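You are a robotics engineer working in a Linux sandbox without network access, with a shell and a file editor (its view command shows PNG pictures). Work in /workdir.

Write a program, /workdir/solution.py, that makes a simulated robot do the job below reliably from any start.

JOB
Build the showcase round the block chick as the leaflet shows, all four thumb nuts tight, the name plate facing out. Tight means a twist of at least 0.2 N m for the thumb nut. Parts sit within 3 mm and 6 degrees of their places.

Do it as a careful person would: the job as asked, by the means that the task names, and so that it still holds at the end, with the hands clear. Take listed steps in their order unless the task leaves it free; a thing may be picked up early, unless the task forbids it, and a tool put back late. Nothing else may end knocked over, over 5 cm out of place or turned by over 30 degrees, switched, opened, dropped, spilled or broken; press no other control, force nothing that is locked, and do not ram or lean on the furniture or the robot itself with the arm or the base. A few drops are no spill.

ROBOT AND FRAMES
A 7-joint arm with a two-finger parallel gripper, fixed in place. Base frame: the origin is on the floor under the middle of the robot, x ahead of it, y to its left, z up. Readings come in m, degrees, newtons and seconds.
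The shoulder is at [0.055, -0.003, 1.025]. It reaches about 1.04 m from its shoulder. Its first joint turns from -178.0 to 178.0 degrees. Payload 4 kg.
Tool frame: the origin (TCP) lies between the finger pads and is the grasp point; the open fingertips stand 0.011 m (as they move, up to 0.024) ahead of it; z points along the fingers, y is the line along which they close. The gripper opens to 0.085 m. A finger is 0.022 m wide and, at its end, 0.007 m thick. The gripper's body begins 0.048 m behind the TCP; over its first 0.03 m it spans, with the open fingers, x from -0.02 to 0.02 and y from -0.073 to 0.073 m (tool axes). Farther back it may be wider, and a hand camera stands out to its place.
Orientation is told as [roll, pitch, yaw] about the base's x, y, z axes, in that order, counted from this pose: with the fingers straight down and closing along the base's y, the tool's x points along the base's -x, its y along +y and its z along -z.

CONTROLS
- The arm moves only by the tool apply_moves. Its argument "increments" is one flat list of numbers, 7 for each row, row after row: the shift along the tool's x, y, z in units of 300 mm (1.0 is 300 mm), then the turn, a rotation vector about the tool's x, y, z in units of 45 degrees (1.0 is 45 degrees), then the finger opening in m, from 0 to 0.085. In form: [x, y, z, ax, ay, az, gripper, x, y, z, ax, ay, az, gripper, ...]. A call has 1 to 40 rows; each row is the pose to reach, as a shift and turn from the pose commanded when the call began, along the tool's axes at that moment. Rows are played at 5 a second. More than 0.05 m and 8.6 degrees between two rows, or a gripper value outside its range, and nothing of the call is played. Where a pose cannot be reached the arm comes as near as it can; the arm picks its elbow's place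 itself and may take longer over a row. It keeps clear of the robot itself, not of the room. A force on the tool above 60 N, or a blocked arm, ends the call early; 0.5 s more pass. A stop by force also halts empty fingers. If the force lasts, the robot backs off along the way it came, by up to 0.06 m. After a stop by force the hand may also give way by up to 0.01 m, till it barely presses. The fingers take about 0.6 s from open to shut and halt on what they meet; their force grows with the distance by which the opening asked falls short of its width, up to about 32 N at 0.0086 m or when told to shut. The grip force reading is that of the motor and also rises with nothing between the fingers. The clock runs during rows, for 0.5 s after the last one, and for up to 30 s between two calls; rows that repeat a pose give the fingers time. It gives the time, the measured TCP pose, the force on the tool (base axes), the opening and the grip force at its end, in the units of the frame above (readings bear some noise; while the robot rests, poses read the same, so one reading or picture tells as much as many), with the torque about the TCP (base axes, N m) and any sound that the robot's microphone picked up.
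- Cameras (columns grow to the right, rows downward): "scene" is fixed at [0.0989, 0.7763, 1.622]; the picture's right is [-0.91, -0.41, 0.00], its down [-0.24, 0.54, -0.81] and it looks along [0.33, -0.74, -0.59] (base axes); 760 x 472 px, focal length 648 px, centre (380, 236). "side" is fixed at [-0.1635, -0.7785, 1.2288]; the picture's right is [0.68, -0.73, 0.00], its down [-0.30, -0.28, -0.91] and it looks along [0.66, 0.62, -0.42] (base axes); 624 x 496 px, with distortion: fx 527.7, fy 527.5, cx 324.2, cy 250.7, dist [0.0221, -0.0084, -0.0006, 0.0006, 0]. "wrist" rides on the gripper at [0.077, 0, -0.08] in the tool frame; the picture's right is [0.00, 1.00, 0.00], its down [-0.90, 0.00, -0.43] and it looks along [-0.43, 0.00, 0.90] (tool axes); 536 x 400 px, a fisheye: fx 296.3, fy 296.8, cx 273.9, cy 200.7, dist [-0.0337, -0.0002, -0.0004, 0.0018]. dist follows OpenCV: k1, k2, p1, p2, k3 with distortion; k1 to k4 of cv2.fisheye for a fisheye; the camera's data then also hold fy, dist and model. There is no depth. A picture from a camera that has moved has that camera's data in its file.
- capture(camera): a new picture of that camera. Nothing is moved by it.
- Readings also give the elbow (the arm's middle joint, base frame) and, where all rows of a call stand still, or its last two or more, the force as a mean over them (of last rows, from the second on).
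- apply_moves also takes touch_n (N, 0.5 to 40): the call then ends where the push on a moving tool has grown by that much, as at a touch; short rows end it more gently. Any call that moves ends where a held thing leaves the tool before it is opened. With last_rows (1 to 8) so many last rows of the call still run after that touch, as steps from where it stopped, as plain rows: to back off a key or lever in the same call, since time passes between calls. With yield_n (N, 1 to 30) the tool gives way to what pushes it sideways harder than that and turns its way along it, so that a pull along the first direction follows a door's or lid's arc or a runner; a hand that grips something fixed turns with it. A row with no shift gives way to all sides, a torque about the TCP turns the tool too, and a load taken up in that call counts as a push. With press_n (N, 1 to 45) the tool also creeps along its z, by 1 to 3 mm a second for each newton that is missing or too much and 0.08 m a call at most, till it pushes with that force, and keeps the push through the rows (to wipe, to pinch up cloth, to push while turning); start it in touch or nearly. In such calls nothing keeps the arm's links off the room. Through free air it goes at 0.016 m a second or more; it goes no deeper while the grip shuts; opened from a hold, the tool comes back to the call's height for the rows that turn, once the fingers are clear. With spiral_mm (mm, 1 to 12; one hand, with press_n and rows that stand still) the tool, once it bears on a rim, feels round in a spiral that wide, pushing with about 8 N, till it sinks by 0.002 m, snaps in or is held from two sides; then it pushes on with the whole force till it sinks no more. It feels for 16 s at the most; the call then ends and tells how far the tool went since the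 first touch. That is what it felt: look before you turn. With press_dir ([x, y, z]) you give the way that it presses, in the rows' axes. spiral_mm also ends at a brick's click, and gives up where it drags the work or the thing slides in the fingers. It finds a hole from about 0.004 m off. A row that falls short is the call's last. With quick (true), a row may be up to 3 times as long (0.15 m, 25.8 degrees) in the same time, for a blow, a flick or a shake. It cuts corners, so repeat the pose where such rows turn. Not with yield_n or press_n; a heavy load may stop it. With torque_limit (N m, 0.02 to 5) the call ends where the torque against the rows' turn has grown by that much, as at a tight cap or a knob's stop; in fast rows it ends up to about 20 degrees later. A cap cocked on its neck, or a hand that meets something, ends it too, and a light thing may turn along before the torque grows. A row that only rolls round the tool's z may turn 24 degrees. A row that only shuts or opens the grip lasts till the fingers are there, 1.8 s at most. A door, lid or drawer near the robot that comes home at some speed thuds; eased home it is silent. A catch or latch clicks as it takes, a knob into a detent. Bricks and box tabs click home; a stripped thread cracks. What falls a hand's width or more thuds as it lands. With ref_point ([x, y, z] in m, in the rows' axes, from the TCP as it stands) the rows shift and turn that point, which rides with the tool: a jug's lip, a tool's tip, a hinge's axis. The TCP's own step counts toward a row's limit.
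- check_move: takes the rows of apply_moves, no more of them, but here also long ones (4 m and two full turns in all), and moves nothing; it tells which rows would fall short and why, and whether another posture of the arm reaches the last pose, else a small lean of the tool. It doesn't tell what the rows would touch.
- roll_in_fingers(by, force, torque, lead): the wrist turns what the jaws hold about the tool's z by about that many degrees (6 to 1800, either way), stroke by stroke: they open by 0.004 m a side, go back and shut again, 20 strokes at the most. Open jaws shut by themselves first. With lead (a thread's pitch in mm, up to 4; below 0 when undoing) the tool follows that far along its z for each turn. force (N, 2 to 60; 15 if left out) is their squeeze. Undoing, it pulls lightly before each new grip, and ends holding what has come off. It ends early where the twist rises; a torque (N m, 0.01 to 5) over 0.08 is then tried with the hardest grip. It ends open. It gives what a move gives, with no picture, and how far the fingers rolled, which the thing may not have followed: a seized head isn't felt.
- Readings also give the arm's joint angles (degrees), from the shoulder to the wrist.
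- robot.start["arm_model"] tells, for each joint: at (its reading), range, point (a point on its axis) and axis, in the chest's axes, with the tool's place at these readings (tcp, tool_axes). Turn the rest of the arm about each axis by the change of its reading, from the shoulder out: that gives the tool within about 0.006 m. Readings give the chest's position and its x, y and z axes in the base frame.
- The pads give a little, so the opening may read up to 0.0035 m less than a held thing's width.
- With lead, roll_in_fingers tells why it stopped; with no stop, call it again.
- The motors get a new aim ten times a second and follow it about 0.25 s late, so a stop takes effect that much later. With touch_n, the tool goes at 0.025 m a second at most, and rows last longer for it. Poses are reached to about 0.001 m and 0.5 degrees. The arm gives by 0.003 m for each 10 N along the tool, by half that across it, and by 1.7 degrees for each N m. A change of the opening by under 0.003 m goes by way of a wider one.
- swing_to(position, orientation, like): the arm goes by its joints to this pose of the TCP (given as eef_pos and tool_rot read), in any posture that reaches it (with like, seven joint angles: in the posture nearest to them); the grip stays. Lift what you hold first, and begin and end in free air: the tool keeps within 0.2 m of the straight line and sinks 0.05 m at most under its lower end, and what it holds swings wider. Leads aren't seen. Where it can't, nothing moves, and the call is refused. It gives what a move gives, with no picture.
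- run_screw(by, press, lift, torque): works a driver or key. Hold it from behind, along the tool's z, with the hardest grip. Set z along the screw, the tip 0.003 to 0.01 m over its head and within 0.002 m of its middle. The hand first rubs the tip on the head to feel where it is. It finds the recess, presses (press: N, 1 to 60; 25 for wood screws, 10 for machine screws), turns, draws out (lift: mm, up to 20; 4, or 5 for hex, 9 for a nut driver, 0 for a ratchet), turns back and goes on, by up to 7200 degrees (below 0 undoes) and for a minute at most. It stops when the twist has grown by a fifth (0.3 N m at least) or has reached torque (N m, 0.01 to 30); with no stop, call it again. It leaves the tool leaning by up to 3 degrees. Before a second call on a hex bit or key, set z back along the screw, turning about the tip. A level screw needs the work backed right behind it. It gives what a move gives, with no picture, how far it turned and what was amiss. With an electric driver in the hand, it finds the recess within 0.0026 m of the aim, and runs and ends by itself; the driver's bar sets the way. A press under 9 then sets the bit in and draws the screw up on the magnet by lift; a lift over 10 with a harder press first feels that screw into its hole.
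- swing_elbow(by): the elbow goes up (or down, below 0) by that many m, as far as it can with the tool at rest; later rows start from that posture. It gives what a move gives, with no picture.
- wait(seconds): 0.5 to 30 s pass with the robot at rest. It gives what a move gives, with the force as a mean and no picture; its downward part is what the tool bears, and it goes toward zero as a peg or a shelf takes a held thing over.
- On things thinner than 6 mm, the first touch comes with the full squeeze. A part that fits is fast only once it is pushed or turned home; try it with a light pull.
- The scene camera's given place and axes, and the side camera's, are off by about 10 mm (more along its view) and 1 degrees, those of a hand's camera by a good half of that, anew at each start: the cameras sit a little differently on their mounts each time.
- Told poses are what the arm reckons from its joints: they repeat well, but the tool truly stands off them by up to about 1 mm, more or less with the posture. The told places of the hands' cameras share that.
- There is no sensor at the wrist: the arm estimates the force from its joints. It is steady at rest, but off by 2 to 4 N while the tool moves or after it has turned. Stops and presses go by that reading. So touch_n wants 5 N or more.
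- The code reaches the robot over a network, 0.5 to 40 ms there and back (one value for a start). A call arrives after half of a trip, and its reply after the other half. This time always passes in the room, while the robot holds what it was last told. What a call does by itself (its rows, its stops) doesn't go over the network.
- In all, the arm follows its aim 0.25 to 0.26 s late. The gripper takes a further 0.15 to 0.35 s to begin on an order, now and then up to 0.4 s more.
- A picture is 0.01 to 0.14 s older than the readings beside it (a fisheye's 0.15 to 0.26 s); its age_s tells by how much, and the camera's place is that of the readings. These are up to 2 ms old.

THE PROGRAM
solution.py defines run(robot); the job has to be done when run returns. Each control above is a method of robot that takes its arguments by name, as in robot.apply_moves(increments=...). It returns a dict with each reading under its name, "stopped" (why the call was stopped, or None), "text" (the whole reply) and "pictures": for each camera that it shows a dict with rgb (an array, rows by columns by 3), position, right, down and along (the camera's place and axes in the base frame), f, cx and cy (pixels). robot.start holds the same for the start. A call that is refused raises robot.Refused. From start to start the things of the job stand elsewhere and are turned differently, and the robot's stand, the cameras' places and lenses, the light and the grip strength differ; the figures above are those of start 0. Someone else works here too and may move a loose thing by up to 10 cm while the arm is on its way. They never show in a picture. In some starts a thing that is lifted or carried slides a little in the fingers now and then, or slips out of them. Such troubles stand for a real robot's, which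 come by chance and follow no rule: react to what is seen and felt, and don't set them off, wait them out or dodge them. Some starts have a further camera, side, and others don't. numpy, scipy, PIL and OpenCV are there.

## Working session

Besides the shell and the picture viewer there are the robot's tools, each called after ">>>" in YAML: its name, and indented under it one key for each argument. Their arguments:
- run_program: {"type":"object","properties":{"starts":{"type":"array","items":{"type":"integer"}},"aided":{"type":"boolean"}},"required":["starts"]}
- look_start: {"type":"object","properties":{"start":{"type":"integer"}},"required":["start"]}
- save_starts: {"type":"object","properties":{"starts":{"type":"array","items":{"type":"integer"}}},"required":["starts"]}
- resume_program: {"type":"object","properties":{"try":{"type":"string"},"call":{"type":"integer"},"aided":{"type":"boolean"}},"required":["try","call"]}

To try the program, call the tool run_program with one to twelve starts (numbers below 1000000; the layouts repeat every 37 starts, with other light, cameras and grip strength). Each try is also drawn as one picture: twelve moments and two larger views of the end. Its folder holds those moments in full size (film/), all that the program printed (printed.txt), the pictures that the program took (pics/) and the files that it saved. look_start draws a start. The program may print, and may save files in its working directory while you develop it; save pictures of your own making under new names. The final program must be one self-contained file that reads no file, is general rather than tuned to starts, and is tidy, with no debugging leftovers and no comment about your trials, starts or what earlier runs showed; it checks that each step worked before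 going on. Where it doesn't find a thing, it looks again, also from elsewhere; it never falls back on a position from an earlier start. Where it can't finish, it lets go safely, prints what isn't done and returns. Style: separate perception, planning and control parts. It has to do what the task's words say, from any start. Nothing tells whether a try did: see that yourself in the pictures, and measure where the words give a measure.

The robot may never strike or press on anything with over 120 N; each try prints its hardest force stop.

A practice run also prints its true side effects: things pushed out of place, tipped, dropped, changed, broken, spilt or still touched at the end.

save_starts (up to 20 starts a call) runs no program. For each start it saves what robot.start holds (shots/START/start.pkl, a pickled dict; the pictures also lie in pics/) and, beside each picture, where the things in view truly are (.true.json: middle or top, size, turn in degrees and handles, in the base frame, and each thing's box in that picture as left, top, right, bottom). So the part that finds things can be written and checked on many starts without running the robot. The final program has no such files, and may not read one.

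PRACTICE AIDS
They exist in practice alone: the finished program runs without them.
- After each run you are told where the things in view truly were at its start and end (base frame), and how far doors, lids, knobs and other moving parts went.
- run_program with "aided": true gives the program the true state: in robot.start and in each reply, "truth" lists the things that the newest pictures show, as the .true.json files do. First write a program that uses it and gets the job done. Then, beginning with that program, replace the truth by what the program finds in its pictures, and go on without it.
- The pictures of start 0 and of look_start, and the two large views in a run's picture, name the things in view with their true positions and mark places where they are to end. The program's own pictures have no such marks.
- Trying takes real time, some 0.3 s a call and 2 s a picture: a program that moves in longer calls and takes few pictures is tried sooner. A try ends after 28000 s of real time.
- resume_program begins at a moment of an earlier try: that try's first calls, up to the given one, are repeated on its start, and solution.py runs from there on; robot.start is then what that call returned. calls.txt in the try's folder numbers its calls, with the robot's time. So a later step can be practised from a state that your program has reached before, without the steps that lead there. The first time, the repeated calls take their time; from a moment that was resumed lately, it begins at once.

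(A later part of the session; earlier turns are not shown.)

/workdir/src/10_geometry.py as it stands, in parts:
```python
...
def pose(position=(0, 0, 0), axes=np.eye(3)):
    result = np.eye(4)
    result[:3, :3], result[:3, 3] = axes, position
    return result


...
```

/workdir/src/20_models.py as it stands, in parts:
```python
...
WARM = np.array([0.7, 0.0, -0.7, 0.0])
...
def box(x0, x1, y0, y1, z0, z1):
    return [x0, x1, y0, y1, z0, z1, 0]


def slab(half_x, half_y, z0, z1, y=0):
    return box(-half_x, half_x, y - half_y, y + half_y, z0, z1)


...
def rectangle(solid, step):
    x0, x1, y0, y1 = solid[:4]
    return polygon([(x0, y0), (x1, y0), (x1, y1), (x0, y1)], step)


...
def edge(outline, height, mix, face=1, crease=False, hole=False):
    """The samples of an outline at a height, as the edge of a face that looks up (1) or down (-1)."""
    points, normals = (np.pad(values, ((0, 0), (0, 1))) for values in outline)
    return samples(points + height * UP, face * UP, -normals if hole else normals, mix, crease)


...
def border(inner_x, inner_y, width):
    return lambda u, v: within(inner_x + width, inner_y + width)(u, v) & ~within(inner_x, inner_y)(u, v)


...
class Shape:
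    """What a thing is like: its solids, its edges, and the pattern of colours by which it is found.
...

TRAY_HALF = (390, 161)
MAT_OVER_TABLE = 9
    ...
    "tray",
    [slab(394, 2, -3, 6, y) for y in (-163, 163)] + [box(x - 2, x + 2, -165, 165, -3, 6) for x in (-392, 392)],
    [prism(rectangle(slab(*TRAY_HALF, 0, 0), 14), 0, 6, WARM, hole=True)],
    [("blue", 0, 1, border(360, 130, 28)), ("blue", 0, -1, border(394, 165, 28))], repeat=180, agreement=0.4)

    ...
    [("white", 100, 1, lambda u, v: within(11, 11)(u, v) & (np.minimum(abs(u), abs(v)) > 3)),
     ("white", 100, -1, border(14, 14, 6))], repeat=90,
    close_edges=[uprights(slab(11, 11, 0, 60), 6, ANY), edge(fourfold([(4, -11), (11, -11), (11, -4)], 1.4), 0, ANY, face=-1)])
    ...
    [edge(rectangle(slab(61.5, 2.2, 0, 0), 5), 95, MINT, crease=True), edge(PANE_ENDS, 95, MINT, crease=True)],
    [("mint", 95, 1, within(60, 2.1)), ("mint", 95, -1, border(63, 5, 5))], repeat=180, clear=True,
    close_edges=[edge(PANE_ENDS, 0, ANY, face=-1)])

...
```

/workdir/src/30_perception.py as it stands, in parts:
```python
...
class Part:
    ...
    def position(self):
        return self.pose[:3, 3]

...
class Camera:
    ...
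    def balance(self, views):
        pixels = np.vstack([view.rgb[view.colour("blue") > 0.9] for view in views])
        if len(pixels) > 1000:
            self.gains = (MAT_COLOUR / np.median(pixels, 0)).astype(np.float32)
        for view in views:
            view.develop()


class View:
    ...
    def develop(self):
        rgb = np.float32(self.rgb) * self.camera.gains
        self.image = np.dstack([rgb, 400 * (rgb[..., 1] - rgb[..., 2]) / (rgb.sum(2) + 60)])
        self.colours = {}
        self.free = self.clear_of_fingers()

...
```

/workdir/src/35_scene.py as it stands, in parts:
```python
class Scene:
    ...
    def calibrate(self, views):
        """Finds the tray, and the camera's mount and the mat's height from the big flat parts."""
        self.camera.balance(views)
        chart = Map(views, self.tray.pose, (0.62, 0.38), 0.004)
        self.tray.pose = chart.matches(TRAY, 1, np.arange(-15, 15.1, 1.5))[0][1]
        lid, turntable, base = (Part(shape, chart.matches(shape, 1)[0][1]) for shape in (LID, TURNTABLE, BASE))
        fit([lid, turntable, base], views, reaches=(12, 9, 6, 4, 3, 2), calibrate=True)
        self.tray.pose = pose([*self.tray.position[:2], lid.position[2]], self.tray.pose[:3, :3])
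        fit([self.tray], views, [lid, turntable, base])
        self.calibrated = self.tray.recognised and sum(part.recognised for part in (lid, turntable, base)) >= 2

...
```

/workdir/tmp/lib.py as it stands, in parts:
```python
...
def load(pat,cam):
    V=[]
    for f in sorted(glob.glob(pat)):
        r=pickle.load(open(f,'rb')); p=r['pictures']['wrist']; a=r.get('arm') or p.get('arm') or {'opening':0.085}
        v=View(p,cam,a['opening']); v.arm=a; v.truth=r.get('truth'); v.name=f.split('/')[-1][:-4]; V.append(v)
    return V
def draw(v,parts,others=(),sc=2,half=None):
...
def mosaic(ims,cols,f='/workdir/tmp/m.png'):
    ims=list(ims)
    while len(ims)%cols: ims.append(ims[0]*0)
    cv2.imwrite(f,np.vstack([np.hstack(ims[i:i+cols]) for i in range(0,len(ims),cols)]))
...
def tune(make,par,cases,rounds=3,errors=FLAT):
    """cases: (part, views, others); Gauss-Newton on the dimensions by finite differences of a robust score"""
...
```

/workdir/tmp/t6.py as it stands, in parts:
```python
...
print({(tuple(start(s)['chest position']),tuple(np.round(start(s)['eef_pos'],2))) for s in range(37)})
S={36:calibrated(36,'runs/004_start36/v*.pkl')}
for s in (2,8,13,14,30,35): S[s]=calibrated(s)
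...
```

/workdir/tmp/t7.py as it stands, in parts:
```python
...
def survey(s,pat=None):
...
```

View /workdir/tmp/m.png

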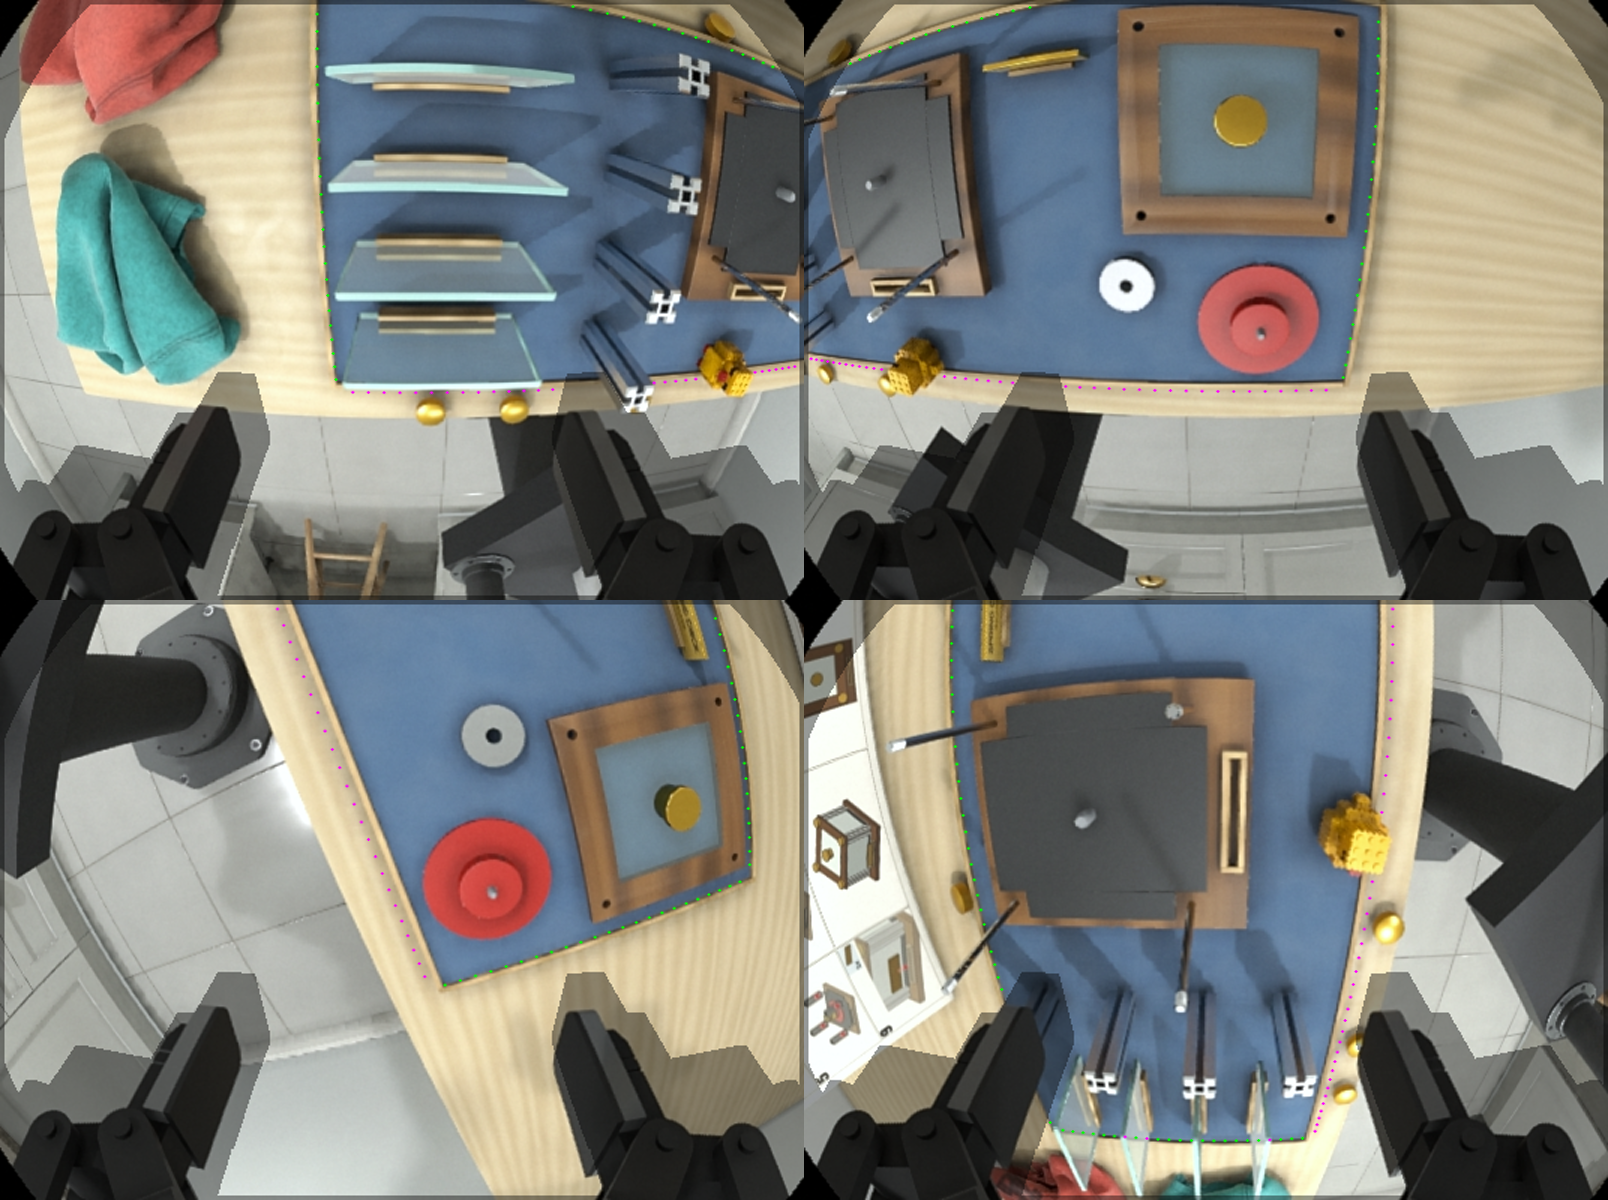

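```bash
cd /workdir; python3 - <<'E'
s=open('src/20_models.py').read()
s=s.replace("TRAY_HALF = (390, 161)","TRAY_HALF = (390, 156)").replace("[slab(394, 2, -3, 6, y) for y in (-163, 163)] + [box(x - 2, x + 2, -165, 165, -3, 6)","[slab(394, 2, -3, 6, y) for y in (-158, 158)] + [box(x - 2, x + 2, -160, 160, -3, 6)").replace('border(360, 130, 28)','border(360, 126, 28)').replace('border(394, 165, 28)','border(394, 160, 28)')
s=s.replace('''("white", 100, -1, border(14, 14, 6))]''','''("white", 100, -1, border(14, 14, 6)), ("blue", 0, 0.4, border(14, 14, 6))]''')
s=s.replace('''("mint", 95, -1, border(63, 5, 5))], repeat=180, clear=True,
''','''("mint", 95, -1, border(63, 5, 5)), ("blue", 0, 0.4, border(63, 10, 15))],
    repeat=180, clear=True, ''').replace("clear=True,     close_edges","clear=True, close_edges")
open('src/20_models.py','w').write(s)
s=open('src/35_scene.py').read()
s=s.replace('''        self.tray.pose = pose([*self.tray.position[:2], lid''','''        for view in views:
            view.develop()
        self.tray.pose = pose([*self.tray.position[:2], lid''')
open('src/35_scene.py','w').write(s)
E
cat > tmp/t8.py <<'E'
__name__='x'; exec(open('tmp/t7.py').read())
C=[]
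for s in (29,2,8): sc2,V2=survey(s); C.append((sc2.tray,V2,sc2.parts))
tune(lambda a,b,h,a2,b2:Shape('t',[slab(1,1,0,1)],[edge(rectangle(slab(a,b,0,0),14),h,WARM,hole=True),edge(rectangle(slab(a2,b2,0,0),14),0,WARM,hole=True,face=-1)]),dict(a=390,b=156,h=6,a2=390,b2=156),C,3)
ims=[draw(V2[0],[sc2.tray],sc2.parts,sc=1.5)]
sc,V=survey(36,'runs/004_start36/v*.pkl')
W=load('runs/006_start36/s*above.pkl',sc.camera)
ims+=[draw(W[i],[],sc=1.5) for i in (0,3,8)]
mosaic(ims,2)
E
OMP_NUM_THREADS=1 python3 tmp/t8.py | cut -c1-700
```

```text
29 True missing [] [ 2.06  1.52 10.67  0.07  0.46  0.58] [ 2.12  1.18 11.89  0.09  0.45  0.56] z 748.2 tq 0.94 11.6 0.7
     | base 0.8 0.9 q0.92 | lid 0.9 0.7 q0.92 | turn 1.5 -0.4 q0.94 | post -0.1 0.6 q0.82 | post 0.5 1.1 q0.84 | post 0.3 0.7 q0.84 | post 0.7 1.2 q0.68 | pane 0.2 0.6 q0.88 | pane 0.1 0.3 q0.92 | pane 0.6 1.0 q0.93 | pane 0.8 0.9 q0.96 | bear 0.3 0.1 q0.99 | chic 1.2 0.2 z3.4 y-2 t34.7/37 q0.73 | name 1.2 -0.3 q0.97 | nut ? [ 119.06 -169.74   -7.39] t17 q0.80 | nut 0.6 0.0 q0.96 | nut -0.0 0.6 q0.95 | nut ? [-131.19   34.15    0.  ] t0 q0.95
2 True missing [] [ 5.92 -7.92 12.18 -0.2   0.24 -0.  ] [ 5.89 -8.34 13.58 -0.13  0.25  0.01] z 749.1 tq 0.93 10.8 0.7
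     | base -0.9 1.0 q0.92 | lid -0.5 0.2 q0.94 | turn -0.8 0.1 q0.94 | post -0.7 1.4 q0.80 | post -0.5 1.4 q0.86 | post -1.0 1.3 q0.85 | post -0.4 1.3 q0.82 | pane -0.7 1.4 q0.93 | pane -0.6 1.0 q0.95 | pane -1.0 1.3 q0.85 | pane -0.8 1.2 q0.95 | bear -0.9 0.6 q0.99 | chic -0.5 0.7 q0.81 | name -0.4 0.2 q0.87 | nut ? [ 245.3 -172.6   -9. ] t0 q0.89 | nut 0.8 -1.8 z2.9 t23.9/32 q0.77 | nut ? [ 103.12 -139.41    0.  ] t0 q0.88 | nut -1.4 1.4 q0.96
8 True missing [] [ 3.36 -3.43  5.68 -0.18  0.2  -0.36] [ 3.43 -3.9   6.66 -0.17  0.2  -0.4 ] z 749.3 tq 0.90 12.8 0.8
     | base -0.3 0.4 q0.92 | lid 1.0 0.5 q0.96 | turn 0.7 -0.2 q0.94 | post -0.3 0.4 q0.86 | post -1.0 0.7 q0.85 | post -0.8 1.1 q0.89 | post -0.5 -0.0 q0.88 | pane -1.0 0.6 q0.94 | pane -0.6 0.3 q0.95 | pane -0.9 0.7 q0.93 | pane -0.6 0.2 q0.88 | bear 0.2 -0.1 q0.99 | chic -0.6 0.7 q0.76 | name 1.1 0.9 q0.91 | nut -0.8 0.1 t26.6/32 q0.83 | nut ? [-230.37 -188.11   -9.  ] t0 q0.89 | nut -0.6 0.1 q0.94 | nut ? [ -97.05 -188.17   -9.  ] t0 q0.93
start 0.751
0.774 {'a': 390.5, 'b': 155.25, 'h': 7.25, 'a2': 390.5, 'b2': 155.75}
36 True missing ['turntable'] [ 0.78  1.78 -9.76 -0.19 -0.24 -0.24] [ 0.9   1.7  -9.02 -0.18 -0.29 -0.2 ] z 750.0 tq 0.86 28.3 2.6
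     | base 0.2 0.1 q0.84 | lid 0.5 -0.4 q0.87 | post -0.3 0.2 q0.85 | post 0.3 0.4 q0.75 | post 0.1 0.3 q0.78 | post 0.4 0.5 q0.71 | pane -0.6 -0.2 q0.90 | pane -0.2 -0.0 q0.87 | pane 0.1 0.5 q0.87 | pane 0.1 0.5 q0.82 | bear -0.0 -0.0 q0.92 | chic 0.1 -0.2 q0.70 | name 0.4 -0.1 q0.89 | nut ? [139.65  62.21   0.  ] t0 q0.95 | nut ? [ 29.58 166.15  -4.78] t27 q0.80 | nut 0.6 0.6 q0.92 | nut 0.2 0.2 q0.78
```

View /workdir/tmp/m.png

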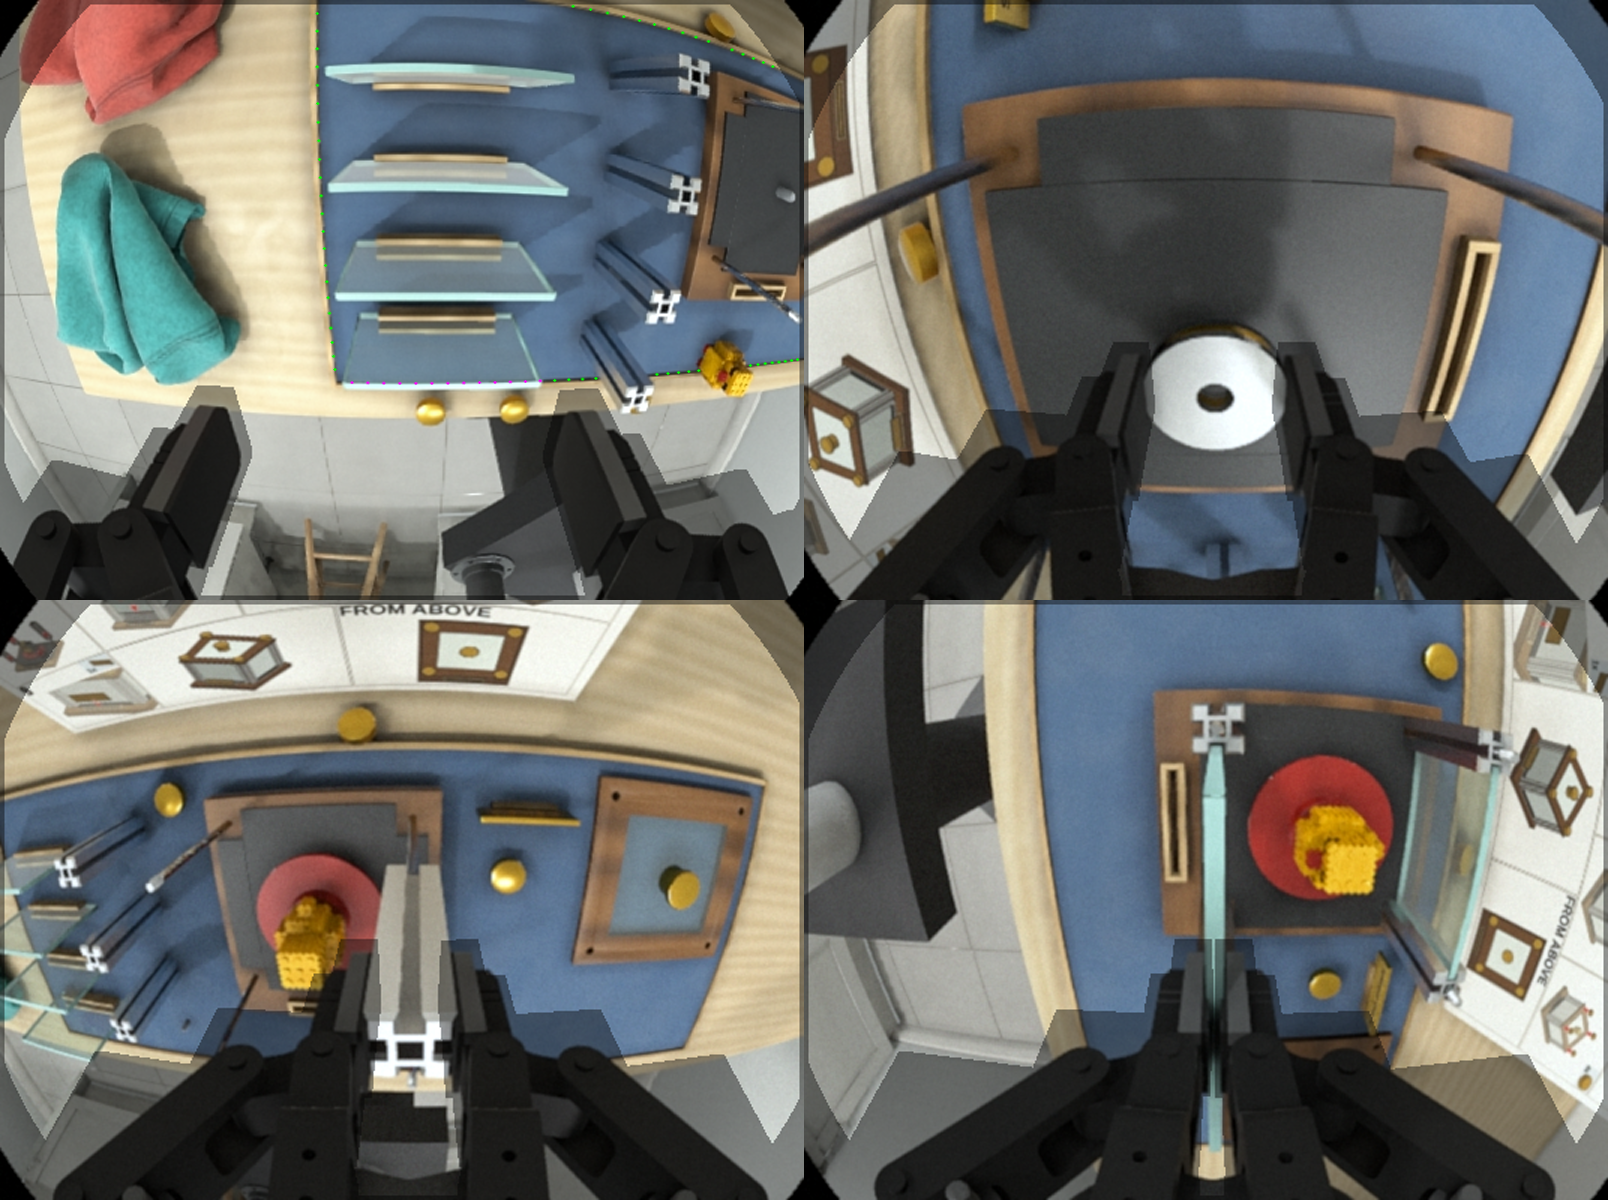

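```bash
cd /workdir; ls; ls src tmp dev; cat src/10_geometry.py src/20_models.py
```

```text
dev
pics
runs
shots
solution.py
src
start0
tmp
dev:
edge.py
mini.py
vis.py

src:
10_geometry.py
20_models.py
30_perception.py
35_scene.py

tmp:
ba.py
cam.py
l.png
leaf.py
lib.py
m.png
m0.png
m1.png
m2.png
m29.png
meas.py
mos.py
mount36.npy
o.py
orth.py
p.png
pr.sh
scene.png
side.png
summ.py
summ2.py
t.py
t1.py
t2.py
t3.py
t4.py
t5.py
t6.py
t7.py
t8.py
trayfind.py
wrist.png
zoom.py
"""Builds the showcase round the block chick.

Sections: geometry, models of the parts and the hand, perception, planning, control, and the job.
Poses are 4 x 4 matrices in the base frame, in metres; angles are in degrees.
"""
import cv2
import numpy as np
from scipy.spatial.transform import Rotation

MM = 0.001
UP = np.array([0.0, 0.0, 1.0])


# ======================================================================== geometry

def pose(position=(0, 0, 0), axes=np.eye(3)):
    result = np.eye(4)
    result[:3, :3], result[:3, 3] = axes, position
    return result


def about(axis, angle):
    """The turn about the x, y or z axis, as a pose."""
    return pose(axes=Rotation.from_euler(axis, angle, degrees=True).as_matrix())


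def inverse(frame):
    return pose(-frame[:3, :3].T @ frame[:3, 3], frame[:3, :3].T)


def carry(frame, points):
    return np.asarray(points, float) @ frame[:3, :3].T + frame[:3, 3]


def shifted(frame, by):
    return pose(frame[:3, 3] + by, frame[:3, :3])


def raised(frame, by):
    return shifted(frame, by * UP)


def yaw_of(frame):
    """The turn about the vertical, taken from the y axis, which a lean about that axis leaves alone."""
    return np.degrees(np.arctan2(-frame[0, 1], frame[1, 1]))


def tilt_of(frame):
    return np.degrees(np.arccos(np.clip(frame[2, 2], -1, 1)))


def upright(position, yaw=0.0):
    return pose(position) @ about("z", yaw)


def distance(first, second):
    return np.linalg.norm(first[:3, 3] - second[:3, 3])


def turn_between(first, second):
    """The rotation vector that takes the first pose to the second, in the axes of the first."""
    return Rotation.from_matrix(first[:3, :3].T @ second[:3, :3]).as_rotvec(degrees=True)


def blend(first, second, share):
    turn = Rotation.from_rotvec(share * turn_between(first, second), degrees=True).as_matrix()
    return pose(first[:3, 3] + share * (second[:3, 3] - first[:3, 3]), first[:3, :3] @ turn)


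def wrap(angle):
    return (angle + 180) % 360 - 180


def ramp(value, zero, one):
    return np.clip((value - zero) / (one - zero), 0, 1)


# ======================================================================== models
# Figures are in mm. A part's frame has its origin in the middle of its underside; its front is -y.
# A solid is a row (x0, x1, y0, y1, z0, z1, round). An edge sample is a row of its point, the normals
# of its two faces, the colour mix that falls across it, and whether it also shows from above as a crease.

BRIGHT = np.array([0.33, 0.33, 0.33, 0.0])  # weights of red, green, blue and yellowness
WARM = np.array([0.7, 0.0, -0.7, 0.0])
RED = np.array([0.8, -0.4, -0.4, 0.0])
GOLD = np.array([0.0, 0.0, 0.0, 1.0])
MINT = np.array([-0.2, 0.8, -0.2, 0.0])
ANY = np.zeros(4)

ROD_PLACES = [(68, 68), (-68, 68), (-68, -68), (68, -68)]
ROD_TOP = 134
SLOT_Y = -96


def box(x0, x1, y0, y1, z0, z1):
    return [x0, x1, y0, y1, z0, z1, 0]


def slab(half_x, half_y, z0, z1, y=0):
    return box(-half_x, half_x, y - half_y, y + half_y, z0, z1)


def disc(radius, z0, z1, x=0, y=0):
    return [x - radius, x + radius, y - radius, y + radius, z0, z1, 1]


def samples(points, first, second, mix, crease=False):
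    columns = np.broadcast_arrays(np.asarray(points, float) * MM, first, second)
    return np.hstack([*columns, np.tile([*mix, crease], (len(points), 1))])


def circle(radius, x=0, y=0, count=32):
    """An outline, as points and outward normals."""
    angles = np.arange(count) * 2 * np.pi / count
    normals = np.stack([np.cos(angles), np.sin(angles)], 1)
    return normals * radius + (x, y), normals


def polygon(corners, step):
    points, normals = [], []
    for start, end in zip(np.array(corners, float), np.roll(corners, -1, 0)):
        length = np.linalg.norm(end - start)
        count = max(1, int(length / step))
        points += [start + (end - start) * (k + 1) / (count + 1) for k in range(count)]
        normals += [np.array([end[1] - start[1], start[0] - end[0]]) / length] * count
    return np.array(points), np.array(normals)


def rectangle(solid, step):
    x0, x1, y0, y1 = solid[:4]
    return polygon([(x0, y0), (x1, y0), (x1, y1), (x0, y1)], step)


def fourfold(corners, step):
    turns = ([[1, 0], [0, 1]], [[0, 1], [-1, 0]], [[-1, 0], [0, -1]], [[0, -1], [1, 0]])
    return polygon(np.vstack([np.array(corners) @ turn for turn in turns]), step)


def edge(outline, height, mix, face=1, crease=False, hole=False):
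    """The samples of an outline at a height, as the edge of a face that looks up (1) or down (-1)."""
    points, normals = (np.pad(values, ((0, 0), (0, 1))) for values in outline)
    return samples(points + height * UP, face * UP, -normals if hole else normals, mix, crease)


def prism(outline, bottom, top, mix, hole=False):
    return np.vstack([edge(outline, top, mix, hole=hole), edge(outline, bottom, mix, face=-1, hole=hole)])


def uprights(solid, step, mix):
    heights = np.arange(solid[4] + step / 2, solid[5], step)
    return np.vstack([samples([(x, y, z) for z in heights], [sx, 0, 0], [0, sy, 0], mix)
                      for x, sx in zip(solid[0:2], (-1, 1)) for y, sy in zip(solid[2:4], (-1, 1))])


def block(solid, step, mix):
    return np.vstack([prism(rectangle(solid, step), solid[4], solid[5], mix), uprights(solid, step, mix)])


def skin(solid, step=7):
    """Points on the top and the sides of a solid."""
    x0, x1, y0, y1, z0, z1, is_round = solid
    axes = [np.linspace(a, b, 2 + int((b - a) / step)) for a, b in ((x0, x1), (y0, y1), (z0, z1))]
    points = np.stack(np.meshgrid(*axes), -1).reshape(-1, 3)
    points = points[np.isin(points[:, 0], (x0, x1)) | np.isin(points[:, 1], (y0, y1)) | (points[:, 2] == z1)]
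    if is_round:
        middle = np.array([x0 + x1, y0 + y1]) / 2
        offset = points[:, :2] - middle
        points[:, :2] = middle + offset * (np.abs(offset).max(1) / (np.hypot(*offset.T) + 1e-9))[:, None]
    return points * MM


def within(half_x, half_y, y=0):
    return lambda u, v: (abs(u) < half_x) & (abs(v - y) < half_y)


def border(inner_x, inner_y, width):
    return lambda u, v: within(inner_x + width, inner_y + width)(u, v) & ~within(inner_x, inner_y)(u, v)


def annulus(inner, outer):
    return lambda u, v: (np.hypot(u, v) >= inner) & (np.hypot(u, v) < outer)


class Shape:
    """What a thing is like: its solids, its edges, and the pattern of colours by which it is found.

    pattern: rows (colour, height, weight, region). repeat: the turn after which it looks the same (0 if round).
    close_edges show only in the hand. agreement: the least share of its edges that a true find has.
    marks: (colour, point) pairs that tell its front from its other sides.
    """

    def __init__(self, name, solids, edges=(), pattern=(), repeat=360, close_edges=(), agreement=0.55,
                 marks=(), one_colour=False, clear=False):
        self.name, self.pattern, self.repeat, self.agreement = name, pattern, repeat, agreement
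        self.marks, self.one_colour, self.clear = marks, one_colour, clear
        self.solids = np.array(solids, float) * ([MM] * 6 + [1])
        self.edges = np.vstack([np.zeros((0, 14)), *edges])
        self.held_edges = np.vstack([self.edges, *close_edges])
        self.skin = np.vstack([skin(solid) for solid in solids])
        self.height = self.solids[:, 5].max()
        self.radius = np.hypot(self.skin[:, 0], self.skin[:, 1]).max()


TRAY_HALF = (390, 156)
MAT_OVER_TABLE = 9
TRAY = Shape(
    "tray",
    [slab(394, 2, -3, 6, y) for y in (-158, 158)] + [box(x - 2, x + 2, -160, 160, -3, 6) for x in (-392, 392)],
    [prism(rectangle(slab(*TRAY_HALF, 0, 0), 14), 0, 6, WARM, hole=True)],
    [("blue", 0, 1, border(360, 126, 28)), ("blue", 0, -1, border(394, 160, 28))], repeat=180, agreement=0.4)

BASE = Shape(
    "base",
    [box(-88, 88, -108, 88, 0, 18), slab(79, 56.6, 18, 21), slab(56.6, 79, 18, 21), slab(40.5, 7.7, 18, 26, SLOT_Y),
     disc(4, 21, 41)] + [disc(2.5, 18, ROD_TOP, x, y) for x, y in ROD_PLACES],
    [prism(rectangle(box(-88, 88, -108, 88, 0, 0), 8), 0, 18, WARM),
     prism(fourfold([(56.6, -79), (56.6, -56.6), (79, -56.6)], 7), 18, 21, -WARM),
     edge(rectangle(slab(40.5, 7.7, 0, 0, SLOT_Y), 7), 26, BRIGHT, crease=True),
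     edge(rectangle(slab(37, 3.2, 0, 0, SLOT_Y), 7), 26, BRIGHT, crease=True, hole=True)]
    + [edge(circle(2.5, x, y, 12), ROD_TOP, BRIGHT) for x, y in ROD_PLACES],
    [("dark", 20, 0.6, lambda u, v: within(76, 76)(u, v) & (np.hypot(u, v) > 50) & (np.minimum(abs(u), abs(v)) < 55)),
     ("brown", 20, 0.4, lambda u, v: within(86, 12, -94)(u, v) & (abs(u) > 44)),
     ("dark", 20, -0.5, border(82, 82, 16))])

BEARING = Shape(
    "bearing", [disc(21, 0, 10)],
    [edge(circle(21, count=48), 10, BRIGHT, crease=True), edge(circle(4.7, count=16), 10, BRIGHT, crease=True, hole=True)],
    [("white", 10, 1, annulus(7, 19)), ("white", 10, -1, annulus(24, 30))], repeat=0)

TURNTABLE = Shape(
    "turntable", [disc(48, 0, 6), disc(22.6, 6, 18), disc(3, 18, 27)],
    [prism(circle(48, count=72), 0, 6, RED), edge(circle(3, count=12), 27, -RED)],
    [("red", 5, 1, annulus(24, 46)), ("red", 5, -1, annulus(52, 62))], repeat=0)

CHICK_YELLOW = [slab(12.8, 12.8, 30, 54), slab(12.4, 20.6, 5, 30), slab(20.4, 12.5, 5, 30), slab(4.5, 4.5, 14, 29, 24)]
CHICK_BEAK = slab(4, 4, 34, 43, -16)
CHICK = Shape(
    "chick", CHICK_YELLOW + [CHICK_BEAK, box(-12, 12, -20, 4, 0, 5)],
    [block(solid, 3, GOLD) for solid in CHICK_YELLOW] + [block(CHICK_BEAK, 2, RED)],
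    [("gold", 20, 0.5, within(16, 16)), ("gold", 50, 0.5, within(11, 11)), ("gold", 20, -0.3, annulus(36, 44)),
     ("red", 38, 0.3, within(4, 4, -16))], agreement=0.5, one_colour=True,
    marks=[("red", (0, -16.5, 43.5)), ("red", (0, -20.5, 38.5))])

ROD_TIP = Shape("rod tip", [disc(2.5, -10, 0)], [edge(circle(2.5, count=32), 0, BRIGHT)], repeat=0)

POST = Shape(
    "post", [slab(11, 11, 0, 100)],
    [edge(fourfold([(3.7, -10.2), (10.2, -10.2), (10.2, -3.7), (5.8, -3.7), (5.8, 3.7)], 2), 100, BRIGHT, crease=True),
     edge(rectangle(slab(3.2, 3.2, 0, 0), 2.5), 100, BRIGHT, crease=True, hole=True)],
    [("white", 100, 1, lambda u, v: within(11, 11)(u, v) & (np.minimum(abs(u), abs(v)) > 3)),
     ("white", 100, -1, border(14, 14, 6)), ("blue", 0, 0.4, border(14, 14, 6))], repeat=90,
    close_edges=[uprights(slab(11, 11, 0, 60), 6, ANY), edge(fourfold([(4, -11), (11, -11), (11, -4)], 1.4), 0, ANY, face=-1)])

PANE_ENDS = np.array([(x, y) for x in (-61.5, 61.5) for y in np.linspace(-0.8, 0.8, 5)]), np.repeat([(-1, 0), (1, 0)], 5, 0)
PANE = Shape(
    "pane", [slab(61.5, 2, 0, 95)],
    [edge(rectangle(slab(61.5, 2.2, 0, 0), 5), 95, MINT, crease=True), edge(PANE_ENDS, 95, MINT, crease=True)],
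    [("mint", 95, 1, within(60, 2.1)), ("mint", 95, -1, border(63, 5, 5)), ("blue", 0, 0.4, border(63, 10, 15))],
    repeat=180, clear=True, close_edges=[edge(PANE_ENDS, 0, ANY, face=-1)])

LID = Shape(
    "lid", [slab(82, 82, 0, 8.5), disc(13.5, 8.5, 24), disc(16, 24, 32)],
    [prism(rectangle(slab(82, 82, 0, 0), 8), 0, 8.5, WARM), edge(rectangle(slab(54, 54, 0, 0), 8), 8.5, WARM, crease=True, hole=True),
     edge(circle(16), 32, GOLD)],
    [("brown", 8, 1, border(57, 57, 23)), ("brown", 8, -0.5, border(38, 38, 13)), ("brown", 8, -0.5, border(85, 85, 10))],
    repeat=90)

NUT = Shape(
    "nut", [disc(13.2, 0, 11), disc(8, 11, 14)],
    [edge(circle(13.8, count=56), 11.5, GOLD), edge(circle(12, count=24), 0, GOLD, face=-1)],
    [("gold", 4, 1, annulus(0, 11)), ("gold", 4, -1, annulus(19, 24))], repeat=0, agreement=0.45)

PLATE = Shape(
    "name plate", [slab(36, 2, 0, 28)],
    [edge(rectangle(slab(36, 2.3, 0, 0), 3), 27.5, GOLD), uprights(slab(36, 2.3, 8, 28), 2, GOLD)],
    [("gold", 25, 1, within(35, 2.1)), ("gold", 25, -1, lambda u, v: within(42, 17)(u, v) & (abs(v) > 11))], repeat=180,
    close_edges=[edge(rectangle(slab(34, 2.3, 0, 0), 3), 0, GOLD, face=-1)])

HOLDERS = {POST: Shape("stud", [disc(3, 0, 16)]), PANE: Shape("rack", [slab(43, 6.5, 0, 15)], clear=True),
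           PLATE: Shape("rack", [slab(26, 6, 0, 6)], clear=True)}

WIDEST = 0.085
FINGER_HALF_WIDTH = 0.011
CAMERA_PLACE = np.array([0.077, 0.0, -0.08])
CAMERA_AXIS = np.array([-0.43, 0.0, 0.903])


def tip_lead(opening):
    """How far the fingertips stand ahead of the TCP."""
    return np.interp(opening, [0, 0.027, 0.042, 0.06, 0.085], [0.024, 0.0234, 0.0218, 0.0185, 0.011])


def hand_boxes(opening, shut_to=None):
    """The hand's half on the side of +y as it shuts, in the tool frame; the first four boxes are the finger."""
    shut_to = opening if shut_to is None else shut_to
    inner, pad, tip, root = shut_to / 2 / MM, opening / 2 / MM, tip_lead(shut_to) / MM, tip_lead(opening) / MM
    return np.array([
        (-11, 11, inner, pad + 8, root - 18, tip), (-11, 11, inner, pad + 13, root - 38, tip - 18),
        (-14, 14, inner + 2, pad + 33, root - 58, tip - 38), (-20, 20, inner + 2, max(pad + 33, 64), -90, min(tip - 56, -40)),
        (-20, 20, 0, 45, -90, -48), (-38, 38, 0, 45, -330, -74), (-47, 47, 0, 47, -330, -135),
        (35, 102, 0, 22, -330, -62), (-72, 0, 0, 25, -330, -95), (0, 90, 0, 45, -330, -155)]) * MM
```

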